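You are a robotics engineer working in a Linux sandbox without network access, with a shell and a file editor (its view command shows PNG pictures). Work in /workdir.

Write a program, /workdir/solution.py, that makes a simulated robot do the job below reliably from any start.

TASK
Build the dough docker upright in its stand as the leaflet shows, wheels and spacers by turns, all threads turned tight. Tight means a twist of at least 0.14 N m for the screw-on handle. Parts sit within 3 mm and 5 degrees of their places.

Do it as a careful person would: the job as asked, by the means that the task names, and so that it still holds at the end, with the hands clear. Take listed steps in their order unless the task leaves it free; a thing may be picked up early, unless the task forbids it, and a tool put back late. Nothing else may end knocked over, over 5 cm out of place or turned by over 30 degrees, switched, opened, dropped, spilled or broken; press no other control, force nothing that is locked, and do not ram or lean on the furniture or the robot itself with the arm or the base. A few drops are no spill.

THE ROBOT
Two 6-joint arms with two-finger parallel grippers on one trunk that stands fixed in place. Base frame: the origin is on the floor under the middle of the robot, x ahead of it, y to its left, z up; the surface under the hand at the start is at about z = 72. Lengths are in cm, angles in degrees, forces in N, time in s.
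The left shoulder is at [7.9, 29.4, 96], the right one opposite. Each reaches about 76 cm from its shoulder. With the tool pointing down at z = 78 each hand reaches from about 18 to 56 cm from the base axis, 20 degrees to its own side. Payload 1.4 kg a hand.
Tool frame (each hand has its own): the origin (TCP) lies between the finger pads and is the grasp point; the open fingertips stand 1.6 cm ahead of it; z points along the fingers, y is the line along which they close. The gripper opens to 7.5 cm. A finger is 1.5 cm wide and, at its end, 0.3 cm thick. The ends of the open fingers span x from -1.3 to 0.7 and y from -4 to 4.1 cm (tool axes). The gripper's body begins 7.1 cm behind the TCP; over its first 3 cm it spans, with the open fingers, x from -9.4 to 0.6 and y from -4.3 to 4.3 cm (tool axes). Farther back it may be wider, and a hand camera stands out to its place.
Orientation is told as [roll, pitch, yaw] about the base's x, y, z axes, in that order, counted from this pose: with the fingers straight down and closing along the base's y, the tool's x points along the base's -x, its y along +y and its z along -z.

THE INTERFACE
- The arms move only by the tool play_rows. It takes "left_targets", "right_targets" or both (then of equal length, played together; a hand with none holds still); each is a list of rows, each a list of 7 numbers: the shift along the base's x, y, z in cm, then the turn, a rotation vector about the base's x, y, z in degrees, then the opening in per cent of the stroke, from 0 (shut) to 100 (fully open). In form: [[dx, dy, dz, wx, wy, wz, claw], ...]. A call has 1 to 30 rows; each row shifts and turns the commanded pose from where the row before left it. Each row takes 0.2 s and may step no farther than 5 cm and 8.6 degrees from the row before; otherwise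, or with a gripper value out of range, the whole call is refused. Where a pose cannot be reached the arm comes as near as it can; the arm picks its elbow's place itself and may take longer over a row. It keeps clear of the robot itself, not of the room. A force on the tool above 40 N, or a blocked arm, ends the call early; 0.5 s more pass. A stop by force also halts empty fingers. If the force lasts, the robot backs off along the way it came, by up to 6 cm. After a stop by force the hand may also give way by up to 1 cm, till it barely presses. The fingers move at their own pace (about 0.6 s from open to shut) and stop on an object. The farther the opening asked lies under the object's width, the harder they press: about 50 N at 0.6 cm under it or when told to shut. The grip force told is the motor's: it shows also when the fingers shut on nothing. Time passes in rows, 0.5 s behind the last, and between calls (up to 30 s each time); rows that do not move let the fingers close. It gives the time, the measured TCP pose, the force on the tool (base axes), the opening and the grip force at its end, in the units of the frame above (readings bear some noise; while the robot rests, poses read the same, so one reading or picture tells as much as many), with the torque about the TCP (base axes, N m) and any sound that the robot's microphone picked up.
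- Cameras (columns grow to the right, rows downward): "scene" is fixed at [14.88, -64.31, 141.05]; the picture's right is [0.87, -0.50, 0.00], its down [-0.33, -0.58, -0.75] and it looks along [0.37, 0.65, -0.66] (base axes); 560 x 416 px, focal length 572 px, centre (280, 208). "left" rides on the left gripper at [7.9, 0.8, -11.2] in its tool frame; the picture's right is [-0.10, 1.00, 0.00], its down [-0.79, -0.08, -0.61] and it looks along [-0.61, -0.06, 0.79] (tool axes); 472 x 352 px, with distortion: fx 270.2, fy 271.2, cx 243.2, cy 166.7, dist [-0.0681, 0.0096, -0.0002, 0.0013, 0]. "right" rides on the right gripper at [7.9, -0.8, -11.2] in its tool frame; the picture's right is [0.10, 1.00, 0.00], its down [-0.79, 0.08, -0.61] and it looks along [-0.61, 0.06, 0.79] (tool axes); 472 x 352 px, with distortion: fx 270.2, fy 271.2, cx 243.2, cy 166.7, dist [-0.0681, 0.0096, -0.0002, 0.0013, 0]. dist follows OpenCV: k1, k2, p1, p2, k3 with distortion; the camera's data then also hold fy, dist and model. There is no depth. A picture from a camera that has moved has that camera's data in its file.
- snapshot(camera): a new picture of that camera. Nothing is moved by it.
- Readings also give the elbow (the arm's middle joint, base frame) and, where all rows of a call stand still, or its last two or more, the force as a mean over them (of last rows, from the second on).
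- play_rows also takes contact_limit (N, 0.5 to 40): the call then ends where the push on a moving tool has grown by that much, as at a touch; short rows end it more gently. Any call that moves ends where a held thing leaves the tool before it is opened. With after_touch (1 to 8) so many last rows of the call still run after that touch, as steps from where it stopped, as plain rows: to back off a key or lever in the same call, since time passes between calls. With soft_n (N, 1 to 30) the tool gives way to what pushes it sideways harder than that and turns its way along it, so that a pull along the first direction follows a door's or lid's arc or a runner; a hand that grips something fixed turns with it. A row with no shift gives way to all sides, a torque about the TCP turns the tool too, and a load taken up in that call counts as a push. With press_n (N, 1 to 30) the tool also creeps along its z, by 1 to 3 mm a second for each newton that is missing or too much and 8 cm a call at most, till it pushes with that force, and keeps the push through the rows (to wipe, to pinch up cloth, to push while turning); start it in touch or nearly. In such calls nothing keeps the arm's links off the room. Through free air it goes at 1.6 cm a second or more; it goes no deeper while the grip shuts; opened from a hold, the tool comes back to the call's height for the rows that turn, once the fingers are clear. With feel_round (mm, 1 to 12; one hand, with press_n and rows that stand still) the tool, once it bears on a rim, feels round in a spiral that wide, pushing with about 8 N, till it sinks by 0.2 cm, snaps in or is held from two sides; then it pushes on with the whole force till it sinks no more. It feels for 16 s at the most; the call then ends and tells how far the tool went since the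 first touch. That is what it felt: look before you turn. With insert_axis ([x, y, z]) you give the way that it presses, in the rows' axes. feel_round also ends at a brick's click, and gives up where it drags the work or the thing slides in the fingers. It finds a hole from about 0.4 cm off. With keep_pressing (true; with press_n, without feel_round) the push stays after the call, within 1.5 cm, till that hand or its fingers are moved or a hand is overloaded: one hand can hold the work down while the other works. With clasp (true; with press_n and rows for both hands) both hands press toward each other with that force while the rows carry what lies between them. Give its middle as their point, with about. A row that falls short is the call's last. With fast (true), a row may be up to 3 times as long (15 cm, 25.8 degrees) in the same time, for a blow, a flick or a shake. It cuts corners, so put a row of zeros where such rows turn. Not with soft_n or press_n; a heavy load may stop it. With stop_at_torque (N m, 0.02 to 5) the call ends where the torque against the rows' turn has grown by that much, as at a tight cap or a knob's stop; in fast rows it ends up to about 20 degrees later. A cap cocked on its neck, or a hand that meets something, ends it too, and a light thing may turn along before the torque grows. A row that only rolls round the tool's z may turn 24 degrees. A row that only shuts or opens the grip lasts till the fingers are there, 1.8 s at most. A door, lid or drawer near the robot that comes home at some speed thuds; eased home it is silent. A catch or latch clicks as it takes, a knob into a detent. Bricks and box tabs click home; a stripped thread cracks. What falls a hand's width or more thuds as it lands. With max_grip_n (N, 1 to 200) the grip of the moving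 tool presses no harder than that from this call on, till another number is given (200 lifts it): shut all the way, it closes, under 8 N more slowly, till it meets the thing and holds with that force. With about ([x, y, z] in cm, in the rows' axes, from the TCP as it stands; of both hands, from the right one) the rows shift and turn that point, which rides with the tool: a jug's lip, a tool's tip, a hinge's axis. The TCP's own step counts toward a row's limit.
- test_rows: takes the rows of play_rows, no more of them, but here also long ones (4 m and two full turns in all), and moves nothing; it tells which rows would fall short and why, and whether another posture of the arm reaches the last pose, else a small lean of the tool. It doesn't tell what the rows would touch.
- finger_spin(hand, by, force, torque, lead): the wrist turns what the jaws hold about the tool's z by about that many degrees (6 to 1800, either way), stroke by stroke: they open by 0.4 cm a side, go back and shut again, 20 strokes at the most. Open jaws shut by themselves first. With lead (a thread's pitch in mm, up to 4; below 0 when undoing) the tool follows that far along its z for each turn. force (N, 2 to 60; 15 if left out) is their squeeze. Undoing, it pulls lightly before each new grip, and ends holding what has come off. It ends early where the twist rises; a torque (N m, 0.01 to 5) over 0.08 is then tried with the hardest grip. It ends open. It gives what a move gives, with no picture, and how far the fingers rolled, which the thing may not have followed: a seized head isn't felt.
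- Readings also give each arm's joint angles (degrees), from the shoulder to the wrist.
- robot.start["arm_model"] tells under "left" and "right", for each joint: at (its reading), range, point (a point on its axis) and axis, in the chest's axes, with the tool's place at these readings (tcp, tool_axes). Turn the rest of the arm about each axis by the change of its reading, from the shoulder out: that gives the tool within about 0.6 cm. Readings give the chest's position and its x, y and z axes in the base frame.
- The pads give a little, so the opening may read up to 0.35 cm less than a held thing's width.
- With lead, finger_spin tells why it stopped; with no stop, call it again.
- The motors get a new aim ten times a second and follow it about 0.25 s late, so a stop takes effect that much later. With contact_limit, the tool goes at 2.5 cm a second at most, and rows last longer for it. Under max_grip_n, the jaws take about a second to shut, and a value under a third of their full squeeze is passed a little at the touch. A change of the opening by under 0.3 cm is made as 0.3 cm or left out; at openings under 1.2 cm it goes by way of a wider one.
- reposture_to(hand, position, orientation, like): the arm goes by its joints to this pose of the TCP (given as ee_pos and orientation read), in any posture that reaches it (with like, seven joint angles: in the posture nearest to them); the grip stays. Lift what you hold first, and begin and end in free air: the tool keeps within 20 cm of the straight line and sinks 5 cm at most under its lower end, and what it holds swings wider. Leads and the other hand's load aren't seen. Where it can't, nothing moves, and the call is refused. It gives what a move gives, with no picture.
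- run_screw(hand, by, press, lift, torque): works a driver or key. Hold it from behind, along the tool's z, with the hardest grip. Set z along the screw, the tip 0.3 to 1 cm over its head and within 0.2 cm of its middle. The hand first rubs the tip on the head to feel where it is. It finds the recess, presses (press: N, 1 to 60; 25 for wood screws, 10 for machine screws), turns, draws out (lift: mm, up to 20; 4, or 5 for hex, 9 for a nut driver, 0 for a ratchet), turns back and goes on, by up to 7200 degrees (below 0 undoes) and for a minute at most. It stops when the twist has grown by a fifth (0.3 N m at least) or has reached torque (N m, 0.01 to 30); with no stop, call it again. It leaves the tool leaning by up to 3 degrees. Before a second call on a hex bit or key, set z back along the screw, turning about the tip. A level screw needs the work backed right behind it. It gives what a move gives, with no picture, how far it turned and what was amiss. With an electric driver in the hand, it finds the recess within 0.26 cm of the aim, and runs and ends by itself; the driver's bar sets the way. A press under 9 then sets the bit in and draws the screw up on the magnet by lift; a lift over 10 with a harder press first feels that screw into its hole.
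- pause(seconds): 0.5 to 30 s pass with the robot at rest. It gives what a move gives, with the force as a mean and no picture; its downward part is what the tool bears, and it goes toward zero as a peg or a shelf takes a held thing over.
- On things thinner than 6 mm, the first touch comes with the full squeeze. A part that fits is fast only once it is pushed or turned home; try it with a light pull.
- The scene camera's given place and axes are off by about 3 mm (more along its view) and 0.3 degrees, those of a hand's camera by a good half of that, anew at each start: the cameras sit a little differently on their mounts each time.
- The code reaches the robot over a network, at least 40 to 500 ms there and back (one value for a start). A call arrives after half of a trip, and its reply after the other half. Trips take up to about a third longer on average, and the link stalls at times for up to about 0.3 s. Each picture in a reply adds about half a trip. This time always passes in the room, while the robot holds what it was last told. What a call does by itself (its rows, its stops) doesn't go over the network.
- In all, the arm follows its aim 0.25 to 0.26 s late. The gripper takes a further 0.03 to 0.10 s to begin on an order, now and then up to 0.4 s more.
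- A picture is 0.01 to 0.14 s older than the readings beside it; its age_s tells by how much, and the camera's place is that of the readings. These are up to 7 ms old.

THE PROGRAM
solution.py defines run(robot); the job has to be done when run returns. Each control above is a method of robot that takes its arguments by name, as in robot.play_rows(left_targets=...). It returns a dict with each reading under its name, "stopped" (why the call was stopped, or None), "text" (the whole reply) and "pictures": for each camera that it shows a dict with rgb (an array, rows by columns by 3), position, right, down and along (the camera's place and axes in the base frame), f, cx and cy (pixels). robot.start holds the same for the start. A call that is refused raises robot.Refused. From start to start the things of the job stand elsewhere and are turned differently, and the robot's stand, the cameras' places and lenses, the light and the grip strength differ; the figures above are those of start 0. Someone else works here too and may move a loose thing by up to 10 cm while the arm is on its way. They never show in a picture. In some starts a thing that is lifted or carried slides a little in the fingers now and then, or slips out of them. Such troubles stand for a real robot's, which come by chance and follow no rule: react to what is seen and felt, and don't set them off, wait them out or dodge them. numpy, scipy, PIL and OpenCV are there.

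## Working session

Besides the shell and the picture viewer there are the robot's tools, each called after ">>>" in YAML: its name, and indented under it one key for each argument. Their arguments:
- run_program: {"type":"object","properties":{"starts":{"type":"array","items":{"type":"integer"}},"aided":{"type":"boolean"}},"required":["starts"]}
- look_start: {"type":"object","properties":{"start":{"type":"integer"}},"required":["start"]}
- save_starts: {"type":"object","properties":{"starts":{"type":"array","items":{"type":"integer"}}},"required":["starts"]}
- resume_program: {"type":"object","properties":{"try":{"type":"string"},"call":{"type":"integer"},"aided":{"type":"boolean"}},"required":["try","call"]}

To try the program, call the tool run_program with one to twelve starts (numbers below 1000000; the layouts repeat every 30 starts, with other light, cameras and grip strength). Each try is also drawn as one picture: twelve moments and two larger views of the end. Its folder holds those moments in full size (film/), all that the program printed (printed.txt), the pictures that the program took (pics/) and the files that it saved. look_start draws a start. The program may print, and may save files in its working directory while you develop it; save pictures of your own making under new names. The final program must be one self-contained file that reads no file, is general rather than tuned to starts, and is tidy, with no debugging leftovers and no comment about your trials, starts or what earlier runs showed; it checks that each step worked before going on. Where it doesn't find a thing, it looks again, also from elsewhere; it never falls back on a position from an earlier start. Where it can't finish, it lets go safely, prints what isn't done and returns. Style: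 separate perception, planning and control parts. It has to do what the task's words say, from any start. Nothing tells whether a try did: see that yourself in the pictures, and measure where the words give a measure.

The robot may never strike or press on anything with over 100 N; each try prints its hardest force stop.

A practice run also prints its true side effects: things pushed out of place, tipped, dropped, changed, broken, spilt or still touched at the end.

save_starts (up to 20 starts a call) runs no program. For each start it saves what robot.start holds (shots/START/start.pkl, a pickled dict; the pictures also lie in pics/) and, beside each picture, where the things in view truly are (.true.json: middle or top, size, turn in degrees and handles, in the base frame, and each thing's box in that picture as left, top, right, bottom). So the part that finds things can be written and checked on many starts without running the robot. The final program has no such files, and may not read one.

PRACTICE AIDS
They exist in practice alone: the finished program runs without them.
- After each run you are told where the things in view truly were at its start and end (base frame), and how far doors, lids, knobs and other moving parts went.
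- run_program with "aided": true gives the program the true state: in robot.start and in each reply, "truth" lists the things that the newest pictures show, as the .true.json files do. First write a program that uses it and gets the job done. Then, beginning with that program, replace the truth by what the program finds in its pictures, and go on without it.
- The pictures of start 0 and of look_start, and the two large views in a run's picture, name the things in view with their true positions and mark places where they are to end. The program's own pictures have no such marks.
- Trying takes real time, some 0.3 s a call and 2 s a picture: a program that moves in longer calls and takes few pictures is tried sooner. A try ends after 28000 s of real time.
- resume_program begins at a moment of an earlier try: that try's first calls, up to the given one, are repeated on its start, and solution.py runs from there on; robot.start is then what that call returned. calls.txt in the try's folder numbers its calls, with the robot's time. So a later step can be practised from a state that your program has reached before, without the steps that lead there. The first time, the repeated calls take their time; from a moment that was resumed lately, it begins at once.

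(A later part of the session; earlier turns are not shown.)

```bash
cd /workdir && cat src/a_geometry.py src/b_kinematics.py src/i_control.py
```

```text
import collections
import copy
import functools
import itertools

import cv2
import numpy as np
from scipy import ndimage
from scipy.spatial import ConvexHull
from scipy.spatial.transform import Rotation

# ======================================================================================
# Geometry. Lengths are in cm, angles in degrees, poses are 4 x 4 matrices.
# ======================================================================================

UP = np.array([0.0, 0.0, 1.0])
FINGERS_DOWN = np.diag([-1.0, 1.0, -1.0])


def unit(v):
    v = np.asarray(v, float)
    return v / (np.linalg.norm(v, axis=-1, keepdims=True) + 1e-12)


def rotation(vector):
    return cv2.Rodrigues(np.radians(np.asarray(vector, float)))[0]


def rotation_vector(matrix):
    return Rotation.from_matrix(matrix[:3, :3]).as_rotvec(degrees=True)


def pose(position=(0, 0, 0), axes=None):
    result = np.eye(4)
    result[:3, 3] = position
    if axes is not None:
        result[:3, :3] = axes
    return result


def turn(x=0.0, y=0.0, z=0.0):
    return pose(axes=rotation([x, y, z]))


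def shift(x=0.0, y=0.0, z=0.0):
    return pose([x, y, z])


def nudge(six):
    """A shift (first three numbers) and a turn (last three) as one pose."""
    return pose(six[:3], rotation(six[3:6]))


def nudge_of(p):
    return np.append(p[:3, 3], rotation_vector(p))


def step_between(a, b):
    """The shift and turn, in base axes, from one pose to another."""
    return np.append(b[:3, 3] - a[:3, 3], rotation_vector(b[:3, :3] @ a[:3, :3].T))


def inverse(p):
    return pose(-p[:3, :3].T @ p[:3, 3], p[:3, :3].T)


def carry(p, points):
    return np.asarray(points, float) @ p[:3, :3].T + p[:3, 3]


def skew(v):
    return np.array([[0, -v[2], v[1]], [v[2], 0, -v[0]], [-v[1], v[0], 0]])


def adjoint(p):
    """The matrix that restates a small nudge in p's own axes in the axes that p is given in."""
    axes = p[:3, :3]
    return np.block([[axes, np.radians(skew(p[:3, 3]) @ axes)], [np.zeros((3, 3)), axes]])


def square_up(matrix):
    u, _, v = np.linalg.svd(np.asarray(matrix, float))
    return u @ v


def angle_between(a, b):
    return np.degrees(np.arccos(np.clip(unit(a) @ unit(b), -1, 1)))


def swing(a, b):
    """The shortest rotation that takes direction a to direction b."""
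    return rotation(unit(np.cross(a, b)) * angle_between(a, b))


def spins(axis, angles):
    """Rotations about one axis by an array of angles."""
    k, a = skew(axis), np.radians(angles)[..., None, None]
    return np.eye(3) + np.sin(a) * k + (1 - np.cos(a)) * (k @ k)


def angle_about(axis, a, b):
    """The turn about axis that takes the directions a toward the directions b."""
    return np.degrees(np.arctan2(np.cross(a, b) @ axis, (a * b).sum(-1) - (a @ axis) * (b @ axis)))


def heading(v):
    return np.degrees(np.arctan2(v[1], v[0]))


def wrap(angle, period=360.0):
    return (angle + period / 2) % period - period / 2


class Solid:
    """A convex body, given by its corners. One without a material hides things, but shows no edges."""

    def __init__(self, corners, material='plain', creases=True):
        self.corners = np.asarray(corners, float)
        self.material, self.creases = material, creases
        self.hull = ConvexHull(self.corners)
        self.planes = np.unique(self.hull.equations.round(5), axis=0)
        self.middle = self.corners.mean(0)
        self.radius = np.linalg.norm(self.corners - self.middle, axis=1).max()

    def moved(self, p):
        return Solid(carry(p, self.corners), self.material, self.creases)

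    def edges(self):
        """Each edge with the normals of its two faces."""
        hull = self.hull
        for i, neighbours in enumerate(hull.neighbors):
            for k, j in enumerate(neighbours):
                if i < j and hull.equations[i, :3] @ hull.equations[j, :3] < 0.99999:
                    a, b = self.corners[np.delete(hull.simplices[i], k)]
                    yield a, b, hull.equations[i, :3], hull.equations[j, :3]

    def hides(self, points, eye, margin=0.0):
        """Which points have this body, grown by margin, between them and the eye."""
        start = points @ self.planes[:, :3].T + self.planes[:, 3] - margin
        rate = (self.planes[:, :3] @ eye + self.planes[:, 3] - margin) - start
        rate = np.where(np.abs(rate) < 1e-9, 1e-9, rate)
        crossing = -start / rate
        enter = np.where(rate < 0, crossing, 0).max(axis=1)
        leave = np.where(rate > 0, crossing, 1).min(axis=1)
        return enter < leave

    def skin(self, spacing):
        """Points spread over the surface, about spacing apart."""
        points = []
        for triangle in self.corners[self.hull.simplices]:
            n = int(np.ceil(2 * np.ptp(triangle, axis=0).max() / spacing))
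            points += [np.array([i, j, n - i - j]) @ triangle / n for i in range(n + 1) for j in range(n + 1 - i)]
        points = np.vstack([self.corners, points])
        first = np.unique(np.round(points / spacing), axis=0, return_index=True)[1]
        return points[np.union1d(first, np.arange(len(self.corners)))]


class Block:
    """An obstacle: a box of given half sizes, grown by a radius round its z (a cylinder if they are 0)."""

    def __init__(self, place, half, radius=0.0):
        self.place, self.half, self.radius = place, np.asarray(half, float), radius

    def moved(self, p):
        return Block(p @ self.place, self.half, self.radius)

    def distance(self, points):
        """The distance of points from the block; below 0 inside."""
        x, y, z = np.moveaxis(np.abs((points - self.place[:3, 3]) @ self.place[:3, :3]) - self.half, -1, 0)
        side = np.hypot(np.maximum(x, 0), np.maximum(y, 0)) + np.minimum(np.maximum(x, y), 0) - self.radius
        return np.hypot(np.maximum(side, 0), np.maximum(z, 0)) + np.minimum(np.maximum(side, z), 0)


def box(length, width, bottom, top):
    return Block(shift(z=(bottom + top) / 2), [length / 2, width / 2, (top - bottom) / 2])


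def drum(radius, bottom, top):
    return Block(shift(z=(bottom + top) / 2), [0, 0, (top - bottom) / 2], radius)


def rod(a, b, radius):
    return Block(pose((a + b) / 2, swing(UP, b - a)), [0, 0, (np.linalg.norm(b - a) + radius) / 2], radius)


def circle(radius, sides=32):
    a = np.arange(sides) * 2 * np.pi / sides
    return np.stack([np.cos(a), np.sin(a)], 1) * radius * 2 / (1 + np.cos(np.pi / sides))


def rectangle(length, width, corner=0.0):
    signs = np.array([[1, 1], [-1, 1], [-1, -1], [1, -1]])
    if not corner:
        return signs * [length / 2, width / 2]
    a = np.radians(np.arange(4)[:, None] * 90 + np.arange(5) * 22.5)
    centres = signs * [length / 2 - corner, width / 2 - corner]
    return (centres[:, None] + corner * np.stack([np.cos(a), np.sin(a)], 2)).reshape(-1, 2)


def lift(outline, z):
    return np.column_stack([outline, np.full(len(outline), z)])


def stack(layers, material='plain', creases=True):
    """The convex body spanned by outlines at given heights."""
    return Solid(np.vstack([lift(outline, z) for outline, z in layers]), material, creases)


def prism(outline, bottom, top, material='plain', creases=True):
    return stack([(outline, bottom), (outline, top)], material, creases)


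# ======================================================================================
# The robot's build: joints and gripper.
# ======================================================================================

HANDS = ('left', 'right')
JOINTS = [0, 1, 3, 4, 5, 6]
STROKE = 7.5


def other(hand):
    return HANDS[hand == 'left']


def side_of(hand):
    return 1 if hand == 'left' else -1


class Kinematics:
    """One arm: a turn about the vertical, three parallel pitch joints, a wrist yaw and a roll."""

    def __init__(self, model, chest):
        self.at, self.range = (np.array(model[key], float)[JOINTS] for key in ('at', 'range'))
        self.points = np.array(model['point'], float)[JOINTS] + chest
        self.axes = unit(np.array(model['axis'], float)[JOINTS])
        self.tool = pose(np.add(model['tcp'], chest), square_up(np.transpose(model['tool_axes'])))
        self.wrist = self.points[4] + self.axes[4] * (self.axes[4] @ (self.points[5] - self.points[4]))

    def links(self, joints):
        """How each of the six links is moved from the model's posture, for arrays of joint angles."""
        turns = np.asarray(joints, float) - self.at
        moves, total = [], np.eye(4)
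        for k in range(6):
            step = np.zeros(turns.shape[:-1] + (4, 4))
            step[..., :3, :3] = spins(self.axes[k], turns[..., k])
            step[..., :3, 3] = self.points[k] - step[..., :3, :3] @ self.points[k]
            step[..., 3, 3] = 1
            total = total @ step
            moves.append(total)
        return moves

    def forward(self, joints):
        return self.links(joints)[5] @ self.tool

    def screws(self, joints):
        """The nudge of the tool, in base axes about the base's origin, for one degree of each joint."""
        links = self.links(joints)
        axes = np.array([link[:3, :3] @ axis for link, axis in zip(links, self.axes)])
        points = np.array([carry(link, point) for link, point in zip(links, self.points)])
        return np.vstack([np.radians(np.cross(points, axes)).T, axes.T])

    def skeleton(self, joints):
        """The places of shoulder, elbow, wrist pitch joint, wrist centre and wrist yaw motor."""
        links = self.links(joints)
        marks = zip((1, 2, 3, 3, 3), (*self.points[1:4], self.wrist, self.points[4]))
        return np.stack([links[k][..., :3, :3] @ point + links[k][..., :3, 3] for k, point in marks], axis=-2)

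    def solve(self, tools):
        """The joint angles for tool poses; NaN where the arm is too short or too long."""
        moves = np.asarray(tools) @ inverse(self.tool)
        upright, pitch, _, _, yaw, roll = self.axes
        base, shoulder, elbow, hinge = self.points[:4]

        def turned(rotations, vectors):
            return (rotations @ vectors[..., None])[..., 0]

        wrist = moves[..., :3, :3] @ self.wrist + moves[..., :3, 3] - base
        outward = np.cross(pitch, UP)
        first = wrap(angle_about(upright, outward, wrist) + self.at[0]) - self.at[0]
        undo = spins(upright, -first)
        rest = undo @ moves[..., :3, :3]
        pointing = rest @ roll
        sense = np.sign(np.cross(yaw, pitch) @ roll)
        fifth = sense * (np.degrees(np.arccos(np.clip(pointing @ pitch, -1, 1))) - angle_between(roll, pitch))
        total = angle_about(pitch, spins(yaw, fifth) @ roll, pointing)
        rolled = np.swapaxes(spins(pitch, total) @ spins(yaw, fifth), -1, -2) @ rest
        sixth = angle_about(roll, yaw, rolled @ yaw)
        target = turned(undo, wrist) + base - spins(pitch, total) @ (self.wrist - hinge) - shoulder
        upper, fore = elbow - shoulder, hinge - elbow
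        cosine = ((target ** 2).sum(-1) - upper @ upper - fore @ fore) / (2 * np.sqrt(upper @ upper * (fore @ fore)))
        bend = np.degrees(np.arccos(np.where(np.abs(cosine) <= 1, cosine, np.nan)))
        third = bend - angle_about(pitch, upper, fore)
        second = angle_about(pitch, upper + spins(pitch, third) @ fore, target)
        return wrap(self.at + np.stack([first, second, third, total - second - third, fifth, sixth], axis=-1))

    def slack(self, joints):
        """How many degrees lie between each posture and the nearest joint limit; -99 if there is none."""
        room = np.minimum(joints - self.range[:, 0], self.range[:, 1] - joints) - [0, 0, 12, 0, 8, 0]
        return np.nan_to_num(room.min(-1), nan=-99.0)


# ======================================================================================
# Control, part 1: moving the arms to true poses, in spite of their friction.
# ======================================================================================

OUT_OF_REACH = 'out of reach'


class Setback(Exception):
    """A step did not work out. It may be tried again."""


class Dropped(Setback):
    """A thing has left the fingers."""


def tool_reading(reading, hand):
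    axes = Rotation.from_euler('xyz', reading[hand + '_orientation'], degrees=True).as_matrix() @ FINGERS_DOWN
    return pose(reading[hand + '_ee_pos'], axes)


class Rig:
    """The robot's calls. It keeps the commanded poses and tells the belief of each reading."""

    BAND = np.array([0.3, 0.95, 0.48, 0.42, 0.47, 0.34])

    def __init__(self, robot):
        self.robot, self.reading = robot, dict(robot.start)
        self.kinematics = {hand: Kinematics(robot.start['arm_model'][hand], robot.start['chest position']) for hand in HANDS}
        self.aim = {hand: tool_reading(robot.start, hand) for hand in HANDS}
        self.belief = Belief(self.kinematics, {hand: self.kinematics[hand].solve(self.aim[hand]) for hand in HANDS})
        self.openings = {hand: robot.start[hand + '_width'] for hand in HANDS}
        self.claw = {hand: 100.0 for hand in HANDS}
        self.sag = {hand: np.zeros(6) for hand in HANDS}
        self.bands = {hand: self.BAND.copy() for hand in HANDS}
        self.mounts, self.grips, self.stopped = {}, {}, ''

    def take_in(self, reply, moved=None, travel=0.0):
        self.reading = reply
        for hand in HANDS:
            self.openings[hand] = reply[hand + '_width']
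            self.note_pose(hand, tool_reading(reply, hand), travel if hand == moved else 0.0)

    def note_pose(self, hand, tool, travel=0.0):
        joints = self.kinematics[hand].solve(tool)
        if np.isnan(joints).any():
            joints = np.array(self.reading[hand + '_joint angles'])[JOINTS]
        self.belief.moved(hand, joints, travel)

    def picture(self, camera):
        picture = Picture(self.robot.snapshot(camera=camera)['pictures'][camera])
        if camera in HANDS:
            self.note_pose(camera, picture.pose @ inverse(self.mounts[camera]))
        return picture

    def check_grips(self):
        for hand, width in self.grips.items():
            if self.openings[hand] < width / 2:
                del self.grips[hand]
                raise Dropped(f'a part slipped out of the {hand} hand')

    def play(self, hand, aims, pace=4.5, travel=0.0, **options):
        """Command these tool poses, as the motors read them. Tells whether all were played."""
        stations = [self.aim[hand]]
        for aim in aims:
            start, step = stations[-1], step_between(stations[-1], aim)
            count = max(1, int(np.ceil(max(np.linalg.norm(step[:3]) / pace, np.linalg.norm(step[3:]) / 8.3))))
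            stations += [pose(start[:3, 3] + step[:3] * k / count, rotation(step[3:] * k / count) @ start[:3, :3])
                         for k in range(1, count + 1)]
        for first in range(0, len(stations) - 1, 30):
            part = stations[first:first + 31]
            rows = [[*map(float, step_between(a, b)), self.claw[hand]] for a, b in zip(part, part[1:])]
            reply = self.robot.play_rows(**{hand + '_targets': rows}, **options)
            self.take_in(reply, hand, travel)
            self.aim[hand] = part[-1]
            self.stopped = reply['stopped'] or (OUT_OF_REACH if 'as far as the arm can' in reply['text'] else '')
            if self.stopped:
                self.aim[hand] = tool_reading(reply, hand)
                if hand in self.grips:
                    self.take_in(self.robot.play_rows(**{hand + '_targets': [[0.0] * 7] * 4}))
            self.check_grips()
            if self.stopped:
                return False
        return True

    def lag(self, hand):
        return np.nan_to_num(self.kinematics[hand].solve(self.aim[hand]) - self.belief.joints[hand])

    def band(self, hand, joints):
        """By how much each joint trails its command as it slides. The shoulder's grows with its load."""
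        out = self.kinematics[hand].forward(joints)[:2, 3] - self.kinematics[hand].points[0][:2]
        return self.bands[hand] * [1, np.linalg.norm(out) / 50, 1, 1, 1, 1]

    def follow(self, hand, postures, free=True, **options):
        """Go through true postures. Each joint's command leads by what its friction takes."""
        goals = np.reshape(postures, (-1, 6)) - self.belief.joint_error(hand)
        if not len(goals) or np.isnan(goals).any():
            self.stopped = OUT_OF_REACH
            return False
        sag, lead, run, commands = self.sag[hand], self.lag(hand), np.zeros(6), []
        steps = np.diff([self.belief.joints[hand], *goals], axis=0)
        for goal, step in zip(goals, steps):
            run = np.where(run * step >= 0, run + step, step)
            side, band = np.sign(run), self.band(hand, goal)
            starting = sag + side * np.maximum(side * (lead - sag), 0.85 * band)
            lead = np.where(np.abs(run) > 0.5, sag + side * band, np.where(np.abs(run) > 0.05, starting, lead))
            commands.append(goal + lead)
        done = self.play(hand, self.kinematics[hand].forward(np.array(commands)), travel=np.abs(steps).sum(0), **options)
        if done and free:
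            miss = np.clip(goals[-1] - self.belief.joints[hand], -1, 1) * (np.abs(run) > 0.5)
            self.sag[hand] = sag + 0.4 * miss
            self.bands[hand] = np.clip(self.bands[hand] + 0.1 * miss * side, 0.15, 1.5)
        return done

    def point_slopes(self, hand, point):
        """How a point in base axes that rides on the tool moves for one degree of each joint."""
        return (adjoint(shift(*-point)) @ self.kinematics[hand].screws(self.belief.true_joints(hand)))[:3]

    def trim(self, hand, point, target, tolerance, height=0.15, tries=4):
        """Bring a point of the tool to a target with three joints, the finest that can move it every way."""
        for attempt in range(tries + 1):
            here = carry(self.belief.place(hand), point)
            miss = target - here
            if np.linalg.norm(miss[:2]) < tolerance and abs(miss[2]) < height or attempt == tries:
                return attempt < tries
            slopes, step = self.point_slopes(hand, here), np.zeros(6)
            joints = max(([1, 3, 4], [1, 2, 4], [0, 1, 4], [0, 1, 2]), key=lambda three: min(np.linalg.norm(slopes[:, three], -2), 0.13))
            step[joints] = np.clip(np.linalg.solve(slopes[:, joints], miss), -6, 6)
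            reach = np.abs(step) * np.linalg.norm(slopes, axis=0)
            step[reach < 0.6 * np.where(np.arange(6) == 1, height, tolerance)] = 0
            self.follow(hand, self.belief.true_joints(hand) + step)

    def lower(self, hand, point, depth, **options):
        """Lower a point of the tool by the shoulder alone, while friction holds the other joints."""
        step = np.zeros(6)
        step[1] = -depth / self.point_slopes(hand, carry(self.belief.place(hand), point))[2, 1]
        return self.follow(hand, between(self.belief.true_joints(hand), self.belief.true_joints(hand) + step, 0.4), free=False, **options)

    def preset_fingers(self, hand, opening):
        """Have the fingers go to this opening with the hand's next move."""
        self.grips.pop(hand, None)
        self.claw[hand] = float(np.clip(100 * opening / STROKE, 0, 100))

    def set_fingers(self, hand, opening):
        self.preset_fingers(hand, opening)
        self.play(hand, [self.aim[hand]])

    def grip(self, hand, width):
        """Shut the fingers. Tells whether they hold something of this width; from then on the grip is watched."""
        self.set_fingers(hand, 0)
        if abs(self.openings[hand] + 0.08 - width) < 0.25 + 0.08 * width:
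            self.grips[hand] = width
        return hand in self.grips
```

```bash
cd /workdir && cat src/j_mover.py src/k_scout.py src/l_hands.py src/n_job.py
```

```text
# ======================================================================================
# Control, part 2: planned moves.
# ======================================================================================

class Mover:
    """Moves the arms along the planner's paths."""

    def __init__(self, rig, planner):
        self.rig, self.planner, self.belief = rig, planner, rig.belief

    def visit(self, hand, postures):
        """Go to the first of these postures to which there is a free path. Where the arm shies from the body, it goes on anew."""
        for goal in itertools.islice(postures, 5):
            for _ in range(2):
                path = self.planner.path(hand, goal) if np.isfinite(goal).all() else None
                if path is None:
                    break
                if self.rig.follow(hand, path):
                    return True
                if self.rig.stopped != OUT_OF_REACH:
                    return False
        return False

    def go(self, hand, tool):
        """Go to a pose of the tool. An idle arm that is in the way makes room first."""
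        goal, idle = self.rig.kinematics[hand].solve(tool), other(hand)
        if np.isnan(goal).any():
            return False
        below = self.rig.kinematics[hand].solve(shift(z=-APPROACH) @ tool)
        near = self.planner.clearance(hand, np.array([goal, np.where(np.isnan(below), goal, below)]), self.planner.arm_blocks(idle))
        if near.min() > 2.5 and self.visit(hand, [goal]):
            return True
        if not self.planner.held_by(idle):
            self.park(idle, wide=True)
        return self.visit(hand, [goal])

    def straight(self, hand, tool, **options):
        return self.rig.follow(hand, self.planner.line(hand, tool), **options)

    def rise(self, hand, height):
        return self.straight(hand, shift(z=height) @ self.belief.place(hand))

    def draw_back(self, hand, opening):
        """Open the fingers and take them back, along their length, from what was between them."""
        self.rig.set_fingers(hand, min(opening, STROKE))
        return self.straight(hand, self.belief.place(hand) @ shift(z=-7))

    def park(self, hand, wide=False):
        """Take a hand up and to its own side, out of the other one's way."""
        x, y, z = grid(*([20, 23], [46, 50]) if wide else ([24, 27, 30], [33, 38, 43]), [101, 103, 98])
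        tools = poses(np.column_stack([x, side_of(hand) * y, z]), tool_axes(0 * x + side_of(hand) * (50 if wide else 5), 0 * x + 5))
        if np.linalg.norm(tools[:, :3, 3] - self.belief.spot(hand), axis=1).min() < 1:
            return True
        return self.visit(hand, self.planner.free_postures(hand, tools, np.abs(y - (50 if wide else 35)) / 10 + np.abs(z - 101) / 4))


# ======================================================================================
# The job, part 1: looking round.
# ======================================================================================

class Scout:
    """Takes the cameras to where they can see the things that are wanted."""

    LOOKOUTS = [(26, 14, -30, 0), (26, 29, 0, 0), (28, 34, 12, 6)]
    HEIGHT = 100.5
    UNKNOWN_AIR = box(200, 300, TABLE, TABLE + BOARD_HEIGHT + TIP + 1).moved(shift(x=118))

    def __init__(self, mover, finder):
        self.mover, self.finder = mover, finder
        self.rig, self.planner, self.belief = mover.rig, mover.planner, mover.belief

    def review(self, camera):
        seen = self.finder.review(camera)
        self.planner.keep_out = self.far_wall() if 'holder' in self.belief.models else [self.UNKNOWN_AIR]
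        return seen

    def far_wall(self):
        """The leaflet stands behind the parts and leans back; the arms stay in front of where it may be."""
        middle = self.belief.spot('holder')
        spots = [self.belief.spot(name) for name, model in self.belief.models.items() if model is not BOARD]
        foot = max([middle[0] + 17] + [x + 7 for x, y, _ in spots if y < middle[1] + 45])
        return [box(20, 60, -10, 30).moved(shift(foot, middle[1] + 12, TABLE) @ turn(y=25) @ shift(x=10))]

    def from_lookouts(self, hand):
        """Yields after each picture."""
        for x, y, yaw, tilt in self.LOOKOUTS:
            self.rig.preset_fingers(hand, STROKE)
            if self.mover.go(hand, pose([x, side_of(hand) * y, self.HEIGHT], tool_axes(side_of(hand) * yaw, tilt))):
                yield self.review(hand)

    def look_at(self, hand, point, distance, dip=62, toward=None):
        self.rig.preset_fingers(hand, STROKE)
        there = self.mover.visit(hand, self.planner.viewpoints(hand, np.asarray(point, float), distance, dip, toward))
        return self.review(hand) if there else set()

    def survey(self):
        """Rise over all that may stand on the table, find out how each arm truly stands, and find the things."""
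        self.planner.keep_out = [self.UNKNOWN_AIR]
        for hand in HANDS:
            self.mover.rise(hand, max(0.0, self.HEIGHT - self.belief.spot(hand)[2]))
        for hand in HANDS:
            self.mover.park(hand)
        for hand in reversed(HANDS):
            list(self.from_lookouts(hand))
            self.mover.park(hand)
        for model in (STAND, SPINDLE):
            self.hunt(model)
        for hand in HANDS:
            self.look_at(hand, self.belief.spot('stand'), 30, 50)
            self.look_at(hand, self.belief.spot('stand') + [2, 28 * side_of(hand), 0], 38)
            self.mover.park(hand)
        self.hunt(BOARD, 2, needed=False)

    def views(self, model):
        """Take pictures from one place after another, where the thing was last first. Yields after each."""
        idle = [hand for hand in HANDS if not self.planner.held_by(hand)]
        last = self.finder.last_seen.pop(model, None)
        lead = 1 if (model is WHEEL if last is None else last[1] > 0) else -1
        idle.sort(key=lambda hand: -lead * side_of(hand))
        for hand in idle if last is not None else ():
            yield self.look_at(hand, last, 32)
            self.mover.park(hand)
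        for hand in idle:
            yield from self.from_lookouts(hand)
            self.mover.park(hand)
        yield self.review('scene')
        for hand in idle:
            for y, x in zip(*grid([28, 46, 8], [29, 43, 57])):
                yield self.look_at(hand, [x, side_of(hand) * y, TABLE], 25)
            self.mover.park(hand)

    def hunt(self, model, count=1, needed=True):
        """Look round until so many things of a kind are known."""
        views = self.views(model)
        while len(self.finder.known(model)) < count:
            if next(views, None) is None:
                if needed:
                    raise Setback(f'no {model.kind} was found')
                return


# ======================================================================================
# The job, part 2: taking things up and laying them down.
# ======================================================================================

class Picker:
    """Gets things into a hand, held so that they can go onto their seats."""

    def __init__(self, scout):
        self.scout, self.mover, self.finder, self.eyes = scout, scout.mover, scout.finder, scout.finder.eyes
        self.rig, self.planner, self.belief = scout.rig, scout.planner, scout.belief

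    def best_grasp(self, model, seat):
        grasps = [grasp for name in self.finder.known(model) for grasp in self.planner.grasps(name, seat)[:1]]
        return min(grasps, key=lambda grasp: grasp.cost, default=None)

    def take(self, model):
        """Take a thing of this kind. One that lies awkwardly is first laid down in a better way."""
        self.scout.hunt(model)
        grasp = self.best_grasp(model, SEATS[model])
        if grasp is None:
            grasp = self.best_grasp(model, None)
            if grasp is None:
                self.finder.lose(self.finder.known(model)[0])
                raise Setback(f'no hand can get at the {model.kind}')
            grasp = self.pick(grasp, None)
            self.lay_down(grasp.hand, grasp.name, SEATS[model])
            grasp = self.best_grasp(model, SEATS[model])
            if grasp is None:
                raise Setback(f'the {model.kind} lies so that it cannot be fitted')
        return self.pick(grasp, SEATS[model])

    def tool_for(self, grasp, rise=0.0):
        return shift(z=rise) @ self.belief.place(grasp.name) @ grasp.hold

    def approach(self, grasp, seat):
        """Go over the thing and look at it from near by. Gives the grasp that is best by that look."""
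        model = self.belief.models[grasp.name]
        for _ in range(4):
            self.rig.preset_fingers(grasp.hand, grasp.opening)
            if not self.mover.go(grasp.hand, self.tool_for(grasp, APPROACH)):
                self.planner.failed_grasps.append(self.tool_for(grasp))
                raise Setback(f'there is no free way to the {model.kind}')
            aimed = self.tool_for(grasp)
            if grasp.name not in self.scout.review(grasp.hand):
                if grasp.name in self.belief.models:
                    self.finder.lose(grasp.name)
                raise Setback(f'the {model.kind} is not where it was')
            grasps = self.planner.grasps(grasp.name, seat)
            for option in grasps:
                off = step_between(aimed, self.tool_for(option))
                near = np.linalg.norm(off[:3]) < 1.5 and np.linalg.norm(off[3:]) < 15
                if option.hand == grasp.hand and near and option.cost < grasps[0].cost + 0.6:
                    return option
            if not grasps:
                break
            if grasps[0].hand != grasp.hand:
                self.mover.park(grasp.hand)
            grasp = grasps[0]
        raise Setback(f'no grasp fits the {model.kind}')

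    def pick(self, grasp, seat):
        """Take a thing up, with a look before each stage."""
        grasp = self.approach(grasp, seat)
        hand, name, model = grasp.hand, grasp.name, self.belief.models[grasp.name]
        self.rig.preset_fingers(hand, grasp.opening)
        self.mover.straight(hand, self.tool_for(grasp, APPROACH - 1.5))
        self.mover.straight(hand, self.tool_for(grasp, 1.5))
        if not self.eyes.look(hand, name):
            self.mover.rise(hand, APPROACH)
            raise Setback(f'the {model.kind} is not under the hand')
        self.mover.straight(hand, self.tool_for(grasp, 0.3))
        self.rig.trim(hand, Gripper.CORNER, carry(self.tool_for(grasp), Gripper.CORNER), 0.15, 0.1)
        self.eyes.look(hand, name)
        off = (inverse(self.tool_for(grasp)) @ self.belief.place(hand))[:3, 3]
        if np.linalg.norm(off) > 0.6 or not self.rig.grip(hand, model.width):
            self.planner.failed_grasps.append(self.tool_for(grasp))
            self.rig.set_fingers(hand, grasp.opening)
            self.mover.rise(hand, APPROACH)
            self.eyes.unsettle(name)
            raise Setback(f'the fingers did not get hold of the {model.kind}')
        self.belief.attach(name, hand)
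        if model is HANDLE:
            lying = self.belief.values[name]
            self.belief.values[name] = pose(lying[:3, 3], swing(lying[:3, 1], [0, np.sign(lying[1, 1]), 0]) @ lying[:3, :3])
        self.belief.shake(name, [0.2, 0.3, 0.1, 2, 2, 2])
        self.belief.loosen(name, [0, 0, 0, 0, 0, 6 * (model is WHEEL)])
        self.lift_clear(hand, name)
        return grasp

    def lift_clear(self, hand, name):
        """Lift until the thing itself is seen to be high enough, as it may slide in the fingers."""
        wanted = self.belief.spot(name)[2] + APPROACH + self.belief.models[name].slide
        for _ in range(3):
            self.mover.rise(hand, wanted - self.belief.spot(name)[2])
            self.eyes.look(hand, name)
            if self.belief.spot(name)[2] > wanted - 1.2:
                return

    def lay_down(self, hand, name, seat=None):
        """Lay a held thing on a free place; with a seat, on one from which it can be taken there."""
        model = self.belief.models[name]
        for place in itertools.islice(self.planner.resting_places(hand, name, seat), 4):
            if self.mover.go(hand, shift(z=APPROACH + model.slide) @ place @ inverse(self.belief.values[name])):
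                break
        else:
            raise Setback(f'there is no free place for the {model.kind}')
        self.scout.review(hand)
        self.mover.straight(hand, shift(z=0.4) @ place @ inverse(self.belief.values[name]))
        middle = self.belief.values[name][:3, 3]
        self.rig.lower(hand, middle, self.belief.spot(name)[2] - place[2, 3] + 0.2)
        self.rig.set_fingers(hand, min(model.width + 2, STROKE))
        self.belief.attach(name, None)
        self.eyes.unsettle(name)
        self.belief.assume(name, None, place, [99, 99, 0.05, 0.5, 0.5, 99])
        self.mover.rise(hand, APPROACH + model.slide)
        self.scout.review(hand)


# ======================================================================================
# The job, part 4: its steps, in the leaflet's order.
# ======================================================================================

class Job:
    TRIES = 7

    def __init__(self, robot):
        self.rig = Rig(robot)
        self.belief, self.eyes = self.rig.belief, Eyes(self.rig)
        self.planner, self.finder = Planner(self.belief, self.rig.openings), Finder(self.eyes)
        self.mover = Mover(self.rig, self.planner)
        self.scout = Scout(self.mover, self.finder)
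        self.picker = Picker(self.scout)
        self.parts, self.count = [SPINDLE, *RINGS, HANDLE], 0

    def build(self):
        if 'stand' not in self.belief.models:
            self.scout.survey()
        while self.parts:
            self.persist(self.parts[0])
            self.finder.wanted[self.parts.pop(0)] -= 1

    def held(self):
        return next(((hand, name) for hand in HANDS for name in self.planner.held_by(hand)), None)

    def persist(self, model):
        """Fit one part, starting over after each setback."""
        for attempt in range(self.TRIES):
            try:
                if not self.held():
                    self.picker.take(model)
                elif attempt % 2 == 0 and model is not SPINDLE:
                    self.picker.lay_down(*self.held(), SEATS[model])
                    self.picker.take(model)
                fitting = (Socketing if model is SPINDLE else Fitting)(self.scout, *self.held())
                fitting.present()
                fitting.engage()
                {SPINDLE: self.seat_spindle, HANDLE: self.screw_handle}.get(model, self.seat_ring)(fitting)
                return
            except Setback as setback:
                print(f'{setback}.')
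                if isinstance(setback, Dropped) and self.fell_into_place(model):
                    return
        raise Setback(f'the {model.kind} could not be fitted')

    def clear_hands(self):
        for hand in sorted(HANDS, key=lambda hand: -np.linalg.norm(self.belief.spot(hand)[:2] - self.belief.spot('stand')[:2])):
            self.mover.park(hand)

    def fell_into_place(self, model):
        """After a part has slipped: take the hand away, and see whether the part went to its seat by itself."""
        hand, name = self.held()
        seat = SEATS[model]
        off = (inverse(self.planner.entry(seat)) @ self.belief.place(name) @ seat.foot)[:3, 3]
        self.finder.lose(name)
        if np.linalg.norm(off[:2]) < 3 and model is not HANDLE:
            self.mover.draw_back(hand, model.width + 2)
            self.clear_hands()
            return self.spindle_stands(hand) if model is SPINDLE else self.ring_is_on(model, hand, 0.0)
        self.mover.draw_back(hand, STROKE)
        self.clear_hands()
        return False

    def shows(self, name, hand, height):
        """Whether a part of the docker is seen in its place, from where a hand is or from elsewhere."""
        if name in self.eyes.look(hand, 'stand', 'spindle', name):
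            return True
        for looker in (other(hand), hand):
            views = self.planner.viewpoints(looker, self.belief.spot('stand', [0, 0, height]), 20, 30)
            if self.mover.visit(looker, views) and name in self.eyes.look(looker, 'stand', 'spindle', name):
                return True
            self.mover.park(looker)
        return False

    def spindle_stands(self, hand):
        self.belief.put('spindle', shift(z=SOCKET_FLOOR), [0.05, 0.05, 0.05, 0.7, 0.7, 1], 'stand', SPINDLE)
        if self.shows('spindle', hand, 12):
            return True
        self.finder.lose('spindle')
        return False

    def seat_spindle(self, fitting):
        if not fitting.push(SOCKET_TOP - SOCKET_FLOOR + 0.3) and fitting.offset()[2] > -2.5:
            fitting.give_up('jams in the stand')
        self.belief.attach('spindle', 'stand')
        self.mover.draw_back(fitting.hand, 4.0)
        if not self.spindle_stands(fitting.hand):
            raise Setback('the spindle is not seen in the stand')
        self.clear_hands()

    def ring_is_on(self, ring, hand, spin):
        """See whether one more ring lies on the stack; if so it counts as part of the spindle from now on."""
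        height = stack_top(self.count) + ring.height / 2
        self.belief.put('top ring', shift(z=height) @ turn(z=spin), [0.03, 0.03, 0.08, 0.5, 0.5, 10], 'spindle', ring)
        seen = self.shows('top ring', hand, SOCKET_FLOOR + height)
        self.belief.forget('top ring')
        if seen:
            self.count += 1
            self.belief.models['spindle'] = spindle_model(self.count)
        return seen

    def seat_ring(self, fitting):
        room = DEEPEST / max(-fitting.axes[2, 2], 0.8)
        depth = min(room, TIP - stack_top(self.count) - 0.3)
        if not fitting.push(2.5):
            fitting.give_up('hangs on the shoulder of the spindle')
        if depth > 3:
            fitting.push(depth)
        spin = heading(self.belief.relative(fitting.name, 'spindle')[0][:3, 0])
        self.finder.lose(fitting.name)
        self.mover.draw_back(fitting.hand, fitting.model.width + 1.5)
        self.belief.loosen('spindle', [0, 0, 0, 0.5, 0.5, 0.5])
        if not self.ring_is_on(fitting.model, fitting.hand, spin):
            raise Setback(f'the {fitting.model.kind} is not seen on the stack')
        self.finder.last_seen.pop(fitting.model)
        self.clear_hands()

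    def screw_handle(self, fitting):
        screwing, watcher = Screwing(fitting), other(fitting.hand)
        for _ in range(3):
            before = fitting.offset()[2]
            if not self.mover.park(watcher, wide=True):
                fitting.give_up('has no room to be turned')
            tight = screwing.tighten(30)
            self.belief.put('handle', inverse(screwing.first) @ screwing.axis @ shift(z=TIP + before) @ inverse(MOUTH),
                            [0.3, 0.1, 0.1, 3, 2, 2], fitting.hand)
            self.eyes.unsettle('stand')
            self.eyes.unsettle('spindle')
            fitting.post_watcher()
            fitting.watch()
            height = fitting.offset()[2]
            if tight and height < SHOULDER - TIP + 0.35:
                break
            if tight or height > before - 0.15:
                self.mover.park(watcher, wide=True)
                screwing.undo()
                fitting.give_up('does not run down its thread')
        else:
            raise Setback('the handle does not come tight')
        self.belief.attach('handle', 'spindle')
        self.mover.draw_back(fitting.hand, STROKE)

    def let_go(self):
        """Lay down what a hand still holds, and take both hands away."""
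        try:
            if self.held():
                self.picker.lay_down(*self.held())
        except Setback as setback:
            print(f'{setback}.')
        for hand in HANDS:
            self.mover.park(hand)


def run(robot):
    job = Job(robot)
    try:
        job.build()
    except (Setback, robot.Refused, np.linalg.LinAlgError) as trouble:
        print(f'Not done: {trouble}. Still to fit: {", ".join(part.kind for part in job.parts)}.')
    job.let_go()
```

```bash
cd /workdir && cat src/m_fitting.py src/e_models.py
```

```text
# ======================================================================================
# The job, part 3: fitting a held part, watched from the side by the other hand's camera.
# ======================================================================================

class Fitting:
    """One part, in one hand, on its way to its seat."""

    HOVER, CAUGHT = 0.35, 0.27

    def __init__(self, scout, hand, name):
        self.scout, self.mover, self.eyes = scout, scout.mover, scout.finder.eyes
        self.rig, self.planner, self.belief = scout.rig, scout.planner, scout.belief
        self.hand, self.name, self.model = hand, name, self.belief.models[name]
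        self.seat, self.axes = SEATS[self.model], None

    def foot(self):
        """The end of the part that goes in first, in tool axes."""
        return self.belief.values[self.name] @ self.seat.foot

    def offset(self):
        """Where that end is, seen from the seat's entry."""
        return (inverse(self.planner.entry(self.seat)) @ self.belief.place(self.hand) @ self.foot())[:3, 3]

    def tool_at(self, rise):
        """The tool's pose that has the part in line with its seat, so far over the entry."""
        entry, foot = self.planner.entry(self.seat), self.foot()
        angle = heading(entry[:3, :3].T @ self.axes @ foot[:3, 0])
        return entry @ shift(z=rise) @ turn(z=self.seat.key * round(angle / self.seat.key)) @ inverse(foot)

    def present(self):
        """Carry the part over its seat, make sure of where that is, and post the other camera."""
        for _ in range(3):
            tools, costs = self.planner.deliveries(self.hand, inverse(self.belief.values[self.name])[None], self.seat)
            for k in np.argsort(costs[0])[:min(4, np.isfinite(costs).sum())]:
                self.axes = tools[0, k, :3, :3]
                if self.mover.go(self.hand, self.tool_at(3.0 + self.model.slide)):
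                    break
            else:
                raise Setback(f'the {self.model.kind} cannot be brought to its seat as it is held')
            self.belief.shake(self.name, [0.05, 0.02, 0.05, 0.3, 1, 0.3])
            aimed = self.planner.entry(self.seat)[:3, 3]
            picture = self.eyes.snap(self.hand)
            self.eyes.sight(picture, self.name)
            if not self.eyes.sight(picture, self.seat.base).seen:
                self.scout.look_at(other(self.hand), self.belief.spot('stand', [0, 0, 5]), 34, 40)
            if np.linalg.norm(self.planner.entry(self.seat)[:3, 3] - aimed) < 2:
                return self.post_watcher()
        raise Setback('the stand does not stay in its place')

    def post_watcher(self):
        """Set the other hand's camera so that it looks across the holding fingers and sees both parts."""
        watcher, seat = other(self.hand), self.seat
        self.rig.preset_fingers(watcher, STROKE)
        for across, distance in ((95, 1.0), (70, 1.2), (120, 1.4)):
            toward = heading(self.belief.place(self.hand)[:3, 2] - self.belief.place(self.hand)[:3, 0]) + side_of(self.hand) * across
            views = self.planner.viewpoints(watcher, self.planner.entry(seat)[:3, 3], seat.distance * distance, seat.dip, toward)
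            if self.mover.visit(watcher, views):
                picture = self.eyes.snap(watcher)
                base, part = (self.eyes.sight(picture, name) for name in (seat.base, self.name))
                if base.seen and part.seen:
                    return
                if base.gone:
                    break
        raise Setback(f'the {self.model.kind} and its seat cannot be seen together')

    def watch(self, both=True):
        """Look from the side, and from behind. Tells whether the part was seen."""
        if both:
            return self.name in self.eyes.look_twice((other(self.hand), self.hand), self.name, self.seat.base)
        return self.name in self.eyes.look(other(self.hand), self.name, self.seat.base)

    def keep_in_sight(self, both=True):
        if not self.watch(both) and not self.watch():
            self.give_up('is lost from sight')

    def touched(self):
        """Allow for what the two parts may have done to each other."""
        self.belief.shake(self.name, [0.03, 0.03, 0.03, 0.3, 1, 0.3])
        if self.seat.base == 'spindle':
            self.belief.loosen('spindle', [0, 0, 0, 0.3, 0.3, 0.3])

    def is_caught(self):
        return self.offset()[2] < -self.CAUGHT and np.linalg.norm(self.offset()[:2]) < 0.6

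    def align(self):
        """Hover over the entry, so that lowering by the shoulder leads into it."""
        self.mover.straight(self.hand, self.tool_at(self.HOVER + 0.15))
        for attempt in range(7):
            entry = self.planner.entry(self.seat)[:3, 3]
            sinking = self.rig.point_slopes(self.hand, entry)[:, 1]
            foot = carry(self.belief.place(self.hand), self.foot()[:3, 3])
            target = entry + sinking / sinking[2] * np.clip(foot[2] - entry[2], self.HOVER - 0.1, self.HOVER + 0.1)
            if attempt > 1 and np.linalg.norm((foot - target)[:2]) < 0.09:
                return
            self.rig.trim(self.hand, self.foot()[:3, 3], target, 0.07)
            self.keep_in_sight()

    def engage(self):
        """Get the part a little way into or onto its seat."""
        for _ in range(4):
            self.align()
            self.rig.lower(self.hand, self.foot()[:3, 3], self.offset()[2] + 0.75)
            self.touched()
            self.watch()
            if self.is_caught():
                return
            self.mover.straight(self.hand, self.tool_at(1.0))
            self.touched()
            self.watch()
        self.give_up('does not go onto its seat')

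    def push(self, depth):
        """Go on to this depth. Where the part hangs, it is eased back and centred."""
        for _ in range(3):
            self.mover.straight(self.hand, self.tool_at(-depth), free=False, pace=0.6)
            self.touched()
            self.watch(both=False)
            if self.offset()[2] < 0.7 - depth:
                return True
            self.mover.straight(self.hand, self.tool_at(self.offset()[2] + 0.3), free=False)
        return False

    def give_up(self, reason):
        self.mover.straight(self.hand, self.tool_at(3.0 + self.model.slide), free=False, pace=1.0)
        raise Setback(f'the {self.model.kind} {reason}')


class Socketing(Fitting):
    """The spindle's square foot has next to no play in the stand, and no chamfer.

    It is leant so that one corner dips into the socket, slid until that corner meets the socket's, and stood upright as it sinks.
    """

    LEAN, CAUGHT = 14.0, 0.45
    CORNERS = lift(rectangle(2, 2), 0)

    def leaning(self, corner, gap, depth, lean=LEAN, twist=0.0):
        """The tool's pose that has the foot's corner so far from the socket's two walls, and so deep."""
        entry = self.planner.entry(self.seat)
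        low = pose(corner * (SOCKET / 2 - gap) - depth * UP, rotation(unit(np.cross(UP, corner)) * lean))
        return entry @ low @ turn(z=twist) @ shift(*(-corner * GRIP / 2)) @ inverse(entry) @ self.tool_at(0)

    def awkwardness(self, corner):
        joints = self.rig.kinematics[self.hand].solve([self.leaning(corner, 0.7, depth) for depth in (-1, 1)])
        strain = self.planner.strain(self.hand, joints).max()
        if np.isinf(strain):
            return strain
        return strain + FAR - self.planner.body_room(self.hand, joints, self.planner.obstacles(self.hand)).min()

    def steer(self, corner, gap, depth, tries):
        """Bring the low corner there. Gives by how much it is then seen to be off."""
        point = carry(inverse(self.tool_at(0)) @ self.planner.entry(self.seat), corner * GRIP / 2)
        self.rig.trim(self.hand, point, carry(self.leaning(corner, gap, depth), point), 0.2, 0.06, tries)
        if gap < 0:
            self.touched()
        self.keep_in_sight(both=False)
        return np.linalg.norm(carry(self.belief.place(self.hand), point) - carry(self.leaning(corner, gap, depth), point))

    def enter(self, corner, twist):
        for depth in (-2.0, -0.5):
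            self.mover.straight(self.hand, self.leaning(corner, 0.7, depth, twist=twist))
            self.keep_in_sight(both=depth < -1)
        if self.steer(corner, 0.65, -0.05, 3) > 0.6 or self.steer(corner, 0.6, 0.15, 2) > 0.6:
            return
        self.steer(corner, -0.15, 0.32, 1)
        self.steer(corner, -0.4, 0.45, 1)
        stages = zip((0.7, 0.9, 1.1, 1.2, 1.3, 1.4), self.LEAN * np.array([1, 0.85, 0.65, 0.45, 0.25, 0]))
        tools = [self.leaning(corner, -0.3, depth, lean, twist) for depth, lean in stages]
        self.rig.follow(self.hand, self.rig.kinematics[self.hand].solve(tools), free=False, pace=0.4)
        self.touched()
        self.watch(both=False)

    def engage(self):
        """Later tries go by another corner, and with the foot turned a little either way."""
        corners = sorted(self.CORNERS, key=self.awkwardness)
        corners = [corner for corner in corners if self.awkwardness(corner) < min(self.awkwardness(corners[0]) + 1, FAR + 3)]
        for corner, twist in zip(itertools.cycle(corners), (0, 0, 2.5, -2.5, 5, -5)):
            self.enter(corner, twist)
            if self.is_caught():
                return
            self.mover.straight(self.hand, self.tool_at(2.0))
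            self.touched()
        self.give_up('does not go into the stand')


class Screwing:
    """Turns the engaged handle in quarter turns about the spindle, with a new grip for each."""

    PITCH = 0.125
    RISING, TIGHT = 0.25, 0.35

    def __init__(self, fitting):
        self.rig, self.belief, self.hand = fitting.rig, fitting.belief, fitting.hand
        self.axis, self.first = self.belief.place('spindle'), self.belief.place(self.hand)
        self.feed, self.strokes = 0.0, 0

    def angle(self):
        return rotation_vector(inverse(self.axis) @ self.belief.place(self.hand) @ inverse(self.first) @ self.axis)[2]

    def swing_to(self, end, press=0.0, **options):
        start = self.angle()
        angles = np.linspace(start, end, 2 + int(abs(end - start) / 6.2))[1:]
        tools = [self.axis @ shift(z=-self.feed - press) @ turn(z=angle) @ inverse(self.axis) @ self.first for angle in angles]
        return self.rig.follow(self.hand, self.rig.kinematics[self.hand].solve(tools), **options)

    def regrip(self, angle):
        self.rig.set_fingers(self.hand, 5.5)
        self.swing_to(angle)
        if not self.rig.grip(self.hand, HANDLE.width):
            raise Dropped('the handle is no longer on the spindle')

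    def resists(self):
        """Turn on slowly, and tell whether the twist grows to well over what counts as tight."""
        tool = self.belief.place(self.hand)
        axis = tool @ inverse(self.first) @ self.axis
        tools = [axis @ turn(z=-angle) @ inverse(axis) @ tool for angle in np.arange(1, 25) / 2]
        self.rig.follow(self.hand, self.rig.kinematics[self.hand].solve(tools), free=False, stop_at_torque=self.TIGHT)
        return 'torque' in self.rig.stopped

    def tighten(self, strokes):
        """Tells whether the handle came tight within so many strokes."""
        for _ in range(strokes):
            for _ in range(3):
                if self.swing_to(-QUARTER, 0.05, free=False, stop_at_torque=self.RISING):
                    break
                if self.resists():
                    return True
            self.strokes += 1
            self.feed = min(self.feed + self.PITCH / 4, TIP - SHOULDER - 0.45)
            self.regrip(0.0)
        return False

    def undo(self):
        self.swing_to(0.0, free=False)
        for _ in range(self.strokes + 1):
            self.regrip(-QUARTER)
            self.feed = max(self.feed - self.PITCH / 4, 0.0)
            self.swing_to(0.0, free=False)


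# ======================================================================================
# Perception, part 2: what the things and the grippers look like.
# ======================================================================================

TABLE = 72.0
BOARD_HEIGHT = 1.0
SOCKET_TOP, SOCKET_FLOOR = 5.2, 1.2
SOCKET, GRIP = 2.5, 2.4
SEAT, SHOULDER, TIP = 7.4, 20.5, 21.75
HANDLE_LENGTH = 7.4
MOUTH = shift(x=HANDLE_LENGTH / 2) @ turn(y=-90)
WHEEL_HEIGHT, SPACER_HEIGHT = 1.8, 1.0
PEG_ON_BOARD = np.array([5.0, 6.2])


class Model:
    """A kind of thing: its shape for the eyes, its blocks for the planner, and the width by which it is held.

    shape_aloft: its shape off the table, where what lies behind a white thing may be brighter still.
    gaps: how far from its sides the open fingers may pass, the best first.
    rest: the height of its origin over the ground. slide: how far it may slide down in the fingers and still be held.
    """

    def __init__(self, kind, shape, blocks=(), height=0.0, width=0.0, gaps=(0.9, 0.5)):
        self.kind, self.shape, self.blocks = kind, shape, list(blocks)
        self.height, self.width, self.gaps = height, width, gaps
        self.rest, self.slide = (0.0, 2.5) if kind == 'spindle' else (height / 2, 0.0)
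        self.shape_aloft = shape.untinted() if kind == 'wheel' else shape
        self.skin = shape.points[np.unique(np.round(shape.points / 0.8), axis=0, return_index=True)[1]]


def stand_model():
    solids = [prism(rectangle(16, 12), 0, SOCKET_FLOOR, 'blue'), prism(rectangle(4.3, 4.3), SOCKET_FLOOR, SOCKET_TOP)]
    shape = Shape(solids, [(rectangle(SOCKET, SOCKET), shift(z=SOCKET_TOP))], spacing=0.25)
    return Model('stand', shape, [box(16, 12, 0, SOCKET_FLOOR), box(4.3, 4.3, 0, SOCKET_TOP)])


def board_model():
    shape = Shape([prism(rectangle(32, 27), 0, BOARD_HEIGHT, 'slate', creases=False)], spacing=0.4)
    return Model('board', shape, [box(32, 27, 0, BOARD_HEIGHT)])


def bore(half):
    return [(circle(0.54), turn(x=flip) @ shift(z=half)) for flip in (0, 180)]


def wheel_model():
    half = WHEEL_HEIGHT / 2
    spike = stack([(circle(0.27, 8), 1.47), (circle(0.16, 8), 2.73)], 'white', creases=False)
    spikes = [spike.moved(turn(z=18 * k) @ shift(z=-0.505 * (-1) ** k) @ turn(y=90)) for k in range(20)]
    shape = Shape([prism(circle(1.52), -half, half, 'white'), *spikes], bore(half), spacing=0.2)
    return Model('wheel', shape, [drum(2.75, -half, half)], WHEEL_HEIGHT, 5.4)


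def spacer_model():
    half = SPACER_HEIGHT / 2
    shape = Shape([prism(circle(1.2), -half, half, 'red')], bore(half))
    return Model('spacer', shape, [drum(1.2, -half, half)], SPACER_HEIGHT, 2.4)


def stack_top(count):
    return SEAT + sum(ring.height for ring in RINGS[:count])


def wooden_grip(bottom, top):
    end, side = rectangle(GRIP - 0.3, GRIP - 0.3, 0.1), rectangle(GRIP, GRIP, 0.25)
    return stack([(end, bottom), (side, bottom + 0.15), (side, top - 0.15), (end, top)], 'wood', creases=False)


def spindle_model(count):
    """The spindle with so many rings on it."""
    top = stack_top(count)
    thread = stack([(circle(0.375), SHOULDER - 0.1), (circle(0.375), TIP - 0.07), (circle(0.29), TIP + 0.07)], 'plain', creases=False)
    solids = [wooden_grip(0, SEAT - 0.4), prism(circle(1.15), SEAT - 0.4, SEAT), thread]
    solids += [prism(circle(0.5), top, SHOULDER)] if top < SHOULDER - 0.3 else []
    for k, ring in enumerate(RINGS[:count]):
        radius, material = (1.2, 'red') if ring is SPACER else (1.52, None)
        solids.append(prism(circle(radius), stack_top(k), stack_top(k + 1), material))
    blocks = [box(GRIP, GRIP, 0, SEAT), drum(0.8, SEAT, TIP)] + [drum(2.75, SEAT, top)] * (count > 0)
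    return Model('spindle', Shape(solids), blocks, TIP, 1.0, [2.0])


def handle_model():
    """The handle as it lies, with x toward its mouth."""
    solids = [wooden_grip(1.45, HANDLE_LENGTH), prism(circle(1.12), 0, 1.45)]
    shape = Shape([solid.moved(MOUTH) for solid in solids], [(circle(0.43), MOUTH @ turn(x=180))])
    return Model('handle', shape, [box(HANDLE_LENGTH, GRIP, -GRIP / 2, GRIP / 2)], GRIP, GRIP)


def holder_model():
    return Model('holder', Shape([prism(rectangle(3.6, 3.6), 0, 2.5, 'dark')], spacing=0.3), [box(3.8, 3.8, 0, 2.6)])


def peg_model():
    return Model('peg', Shape([prism(circle(0.3, 8), 0, 1)]), [drum(0.6, 0, 1.3)])


STAND, BOARD, WHEEL, SPACER = stand_model(), board_model(), wheel_model(), spacer_model()
RINGS = [WHEEL, SPACER] * 4 + [WHEEL]
SPINDLE, HANDLE, HOLDER, PEG = spindle_model(0), handle_model(), holder_model(), peg_model()


def loft(*layers):
    """The convex body spanned by rectangles, each given as z, least and most x, least and most y."""
    return Solid([[x, y, z] for z, x0, x1, y0, y1 in layers for x in (x0, x1) for y in (y0, y1)], creases=False)


class Gripper:
    """The gripper of one hand at one opening, in tool axes. CORNER is the lowest point of tilted fingers."""

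    FINGER = [loft((1.6, -0.57, 0.54, 0.03, 0.29), (0.4, -1.67, 0.54, 0.03, 0.5), (-1.0, -2.6, 0.54, 0.03, 0.76)),
              loft((-1.0, -2.6, 0.54, 0, 0.76), (-3.2, -4.3, 0.65, 0, 1.5), (-5.4, -4.3, 0.65, 0, 2.5)),
              loft((-3.2, -4.3, -4, 0, 1.5), (-5.2, -9.4, -4, 0, 2.4), (-7.2, -9.4, 0.65, 0, 2.5), (-5.4, -4, 0.65, 0, 2.5))]
    CORNER = np.array([0.54, 0.0, 1.6])

    def __init__(self, hand, opening):
        y = 0.8 if hand == 'left' else -0.8
        sides = [pose([0, side * opening / 2, 0], np.diag([1, side, 1])) for side in (1, -1)]
        self.fingers = [solid.moved(side) for solid in self.FINGER for side in sides]
        self.body = [loft((-5.7, -9.4, 0.6, -4, 4), (-7.1, -9.4, 0.6, -4.6, 4.6), (-10.1, -9.4, 0.6, -4.6, 4.6)),
                     prism(circle(3.0, 12) + [-4.4, 0], -19, -10),
                     loft((-11.3, -2, 8, y - 0.7, y + 0.7), (-14, -2, 8, y - 0.7, y + 0.7)),
                     loft((-10.6, 7, 10.6, y - 1.3, y + 1.3), (-14.2, 7, 10.6, y - 1.3, y + 1.3))]
        self.finger_skin = np.vstack([solid.skin(0.7 if k < 2 else 1.8) for k, solid in enumerate(self.fingers)])
        self.body_skin = np.vstack([solid.skin(1.6) for solid in self.body])
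        self.blocks = [box(5, opening + 2, -4, 1.6).moved(shift(x=-1.8)),
                       box(10, max(opening + 5, 9.2), -10.1, -4).moved(shift(x=-4.4)),
                       drum(3.2, -19, -10).moved(shift(x=-4.4)), box(12, 2.6, -14.2, -10.6).moved(shift(4.6, y))]


@functools.lru_cache(maxsize=None)
def gripper(hand, quarters):
    return Gripper(hand, quarters / 4)


def gripper_at(hand, opening):
    return gripper(hand, round(4 * opening))


OPEN_FINGERTIPS = Shape(gripper_at('left', STROKE).fingers[:2], spacing=0.12, above=-0.9)
```

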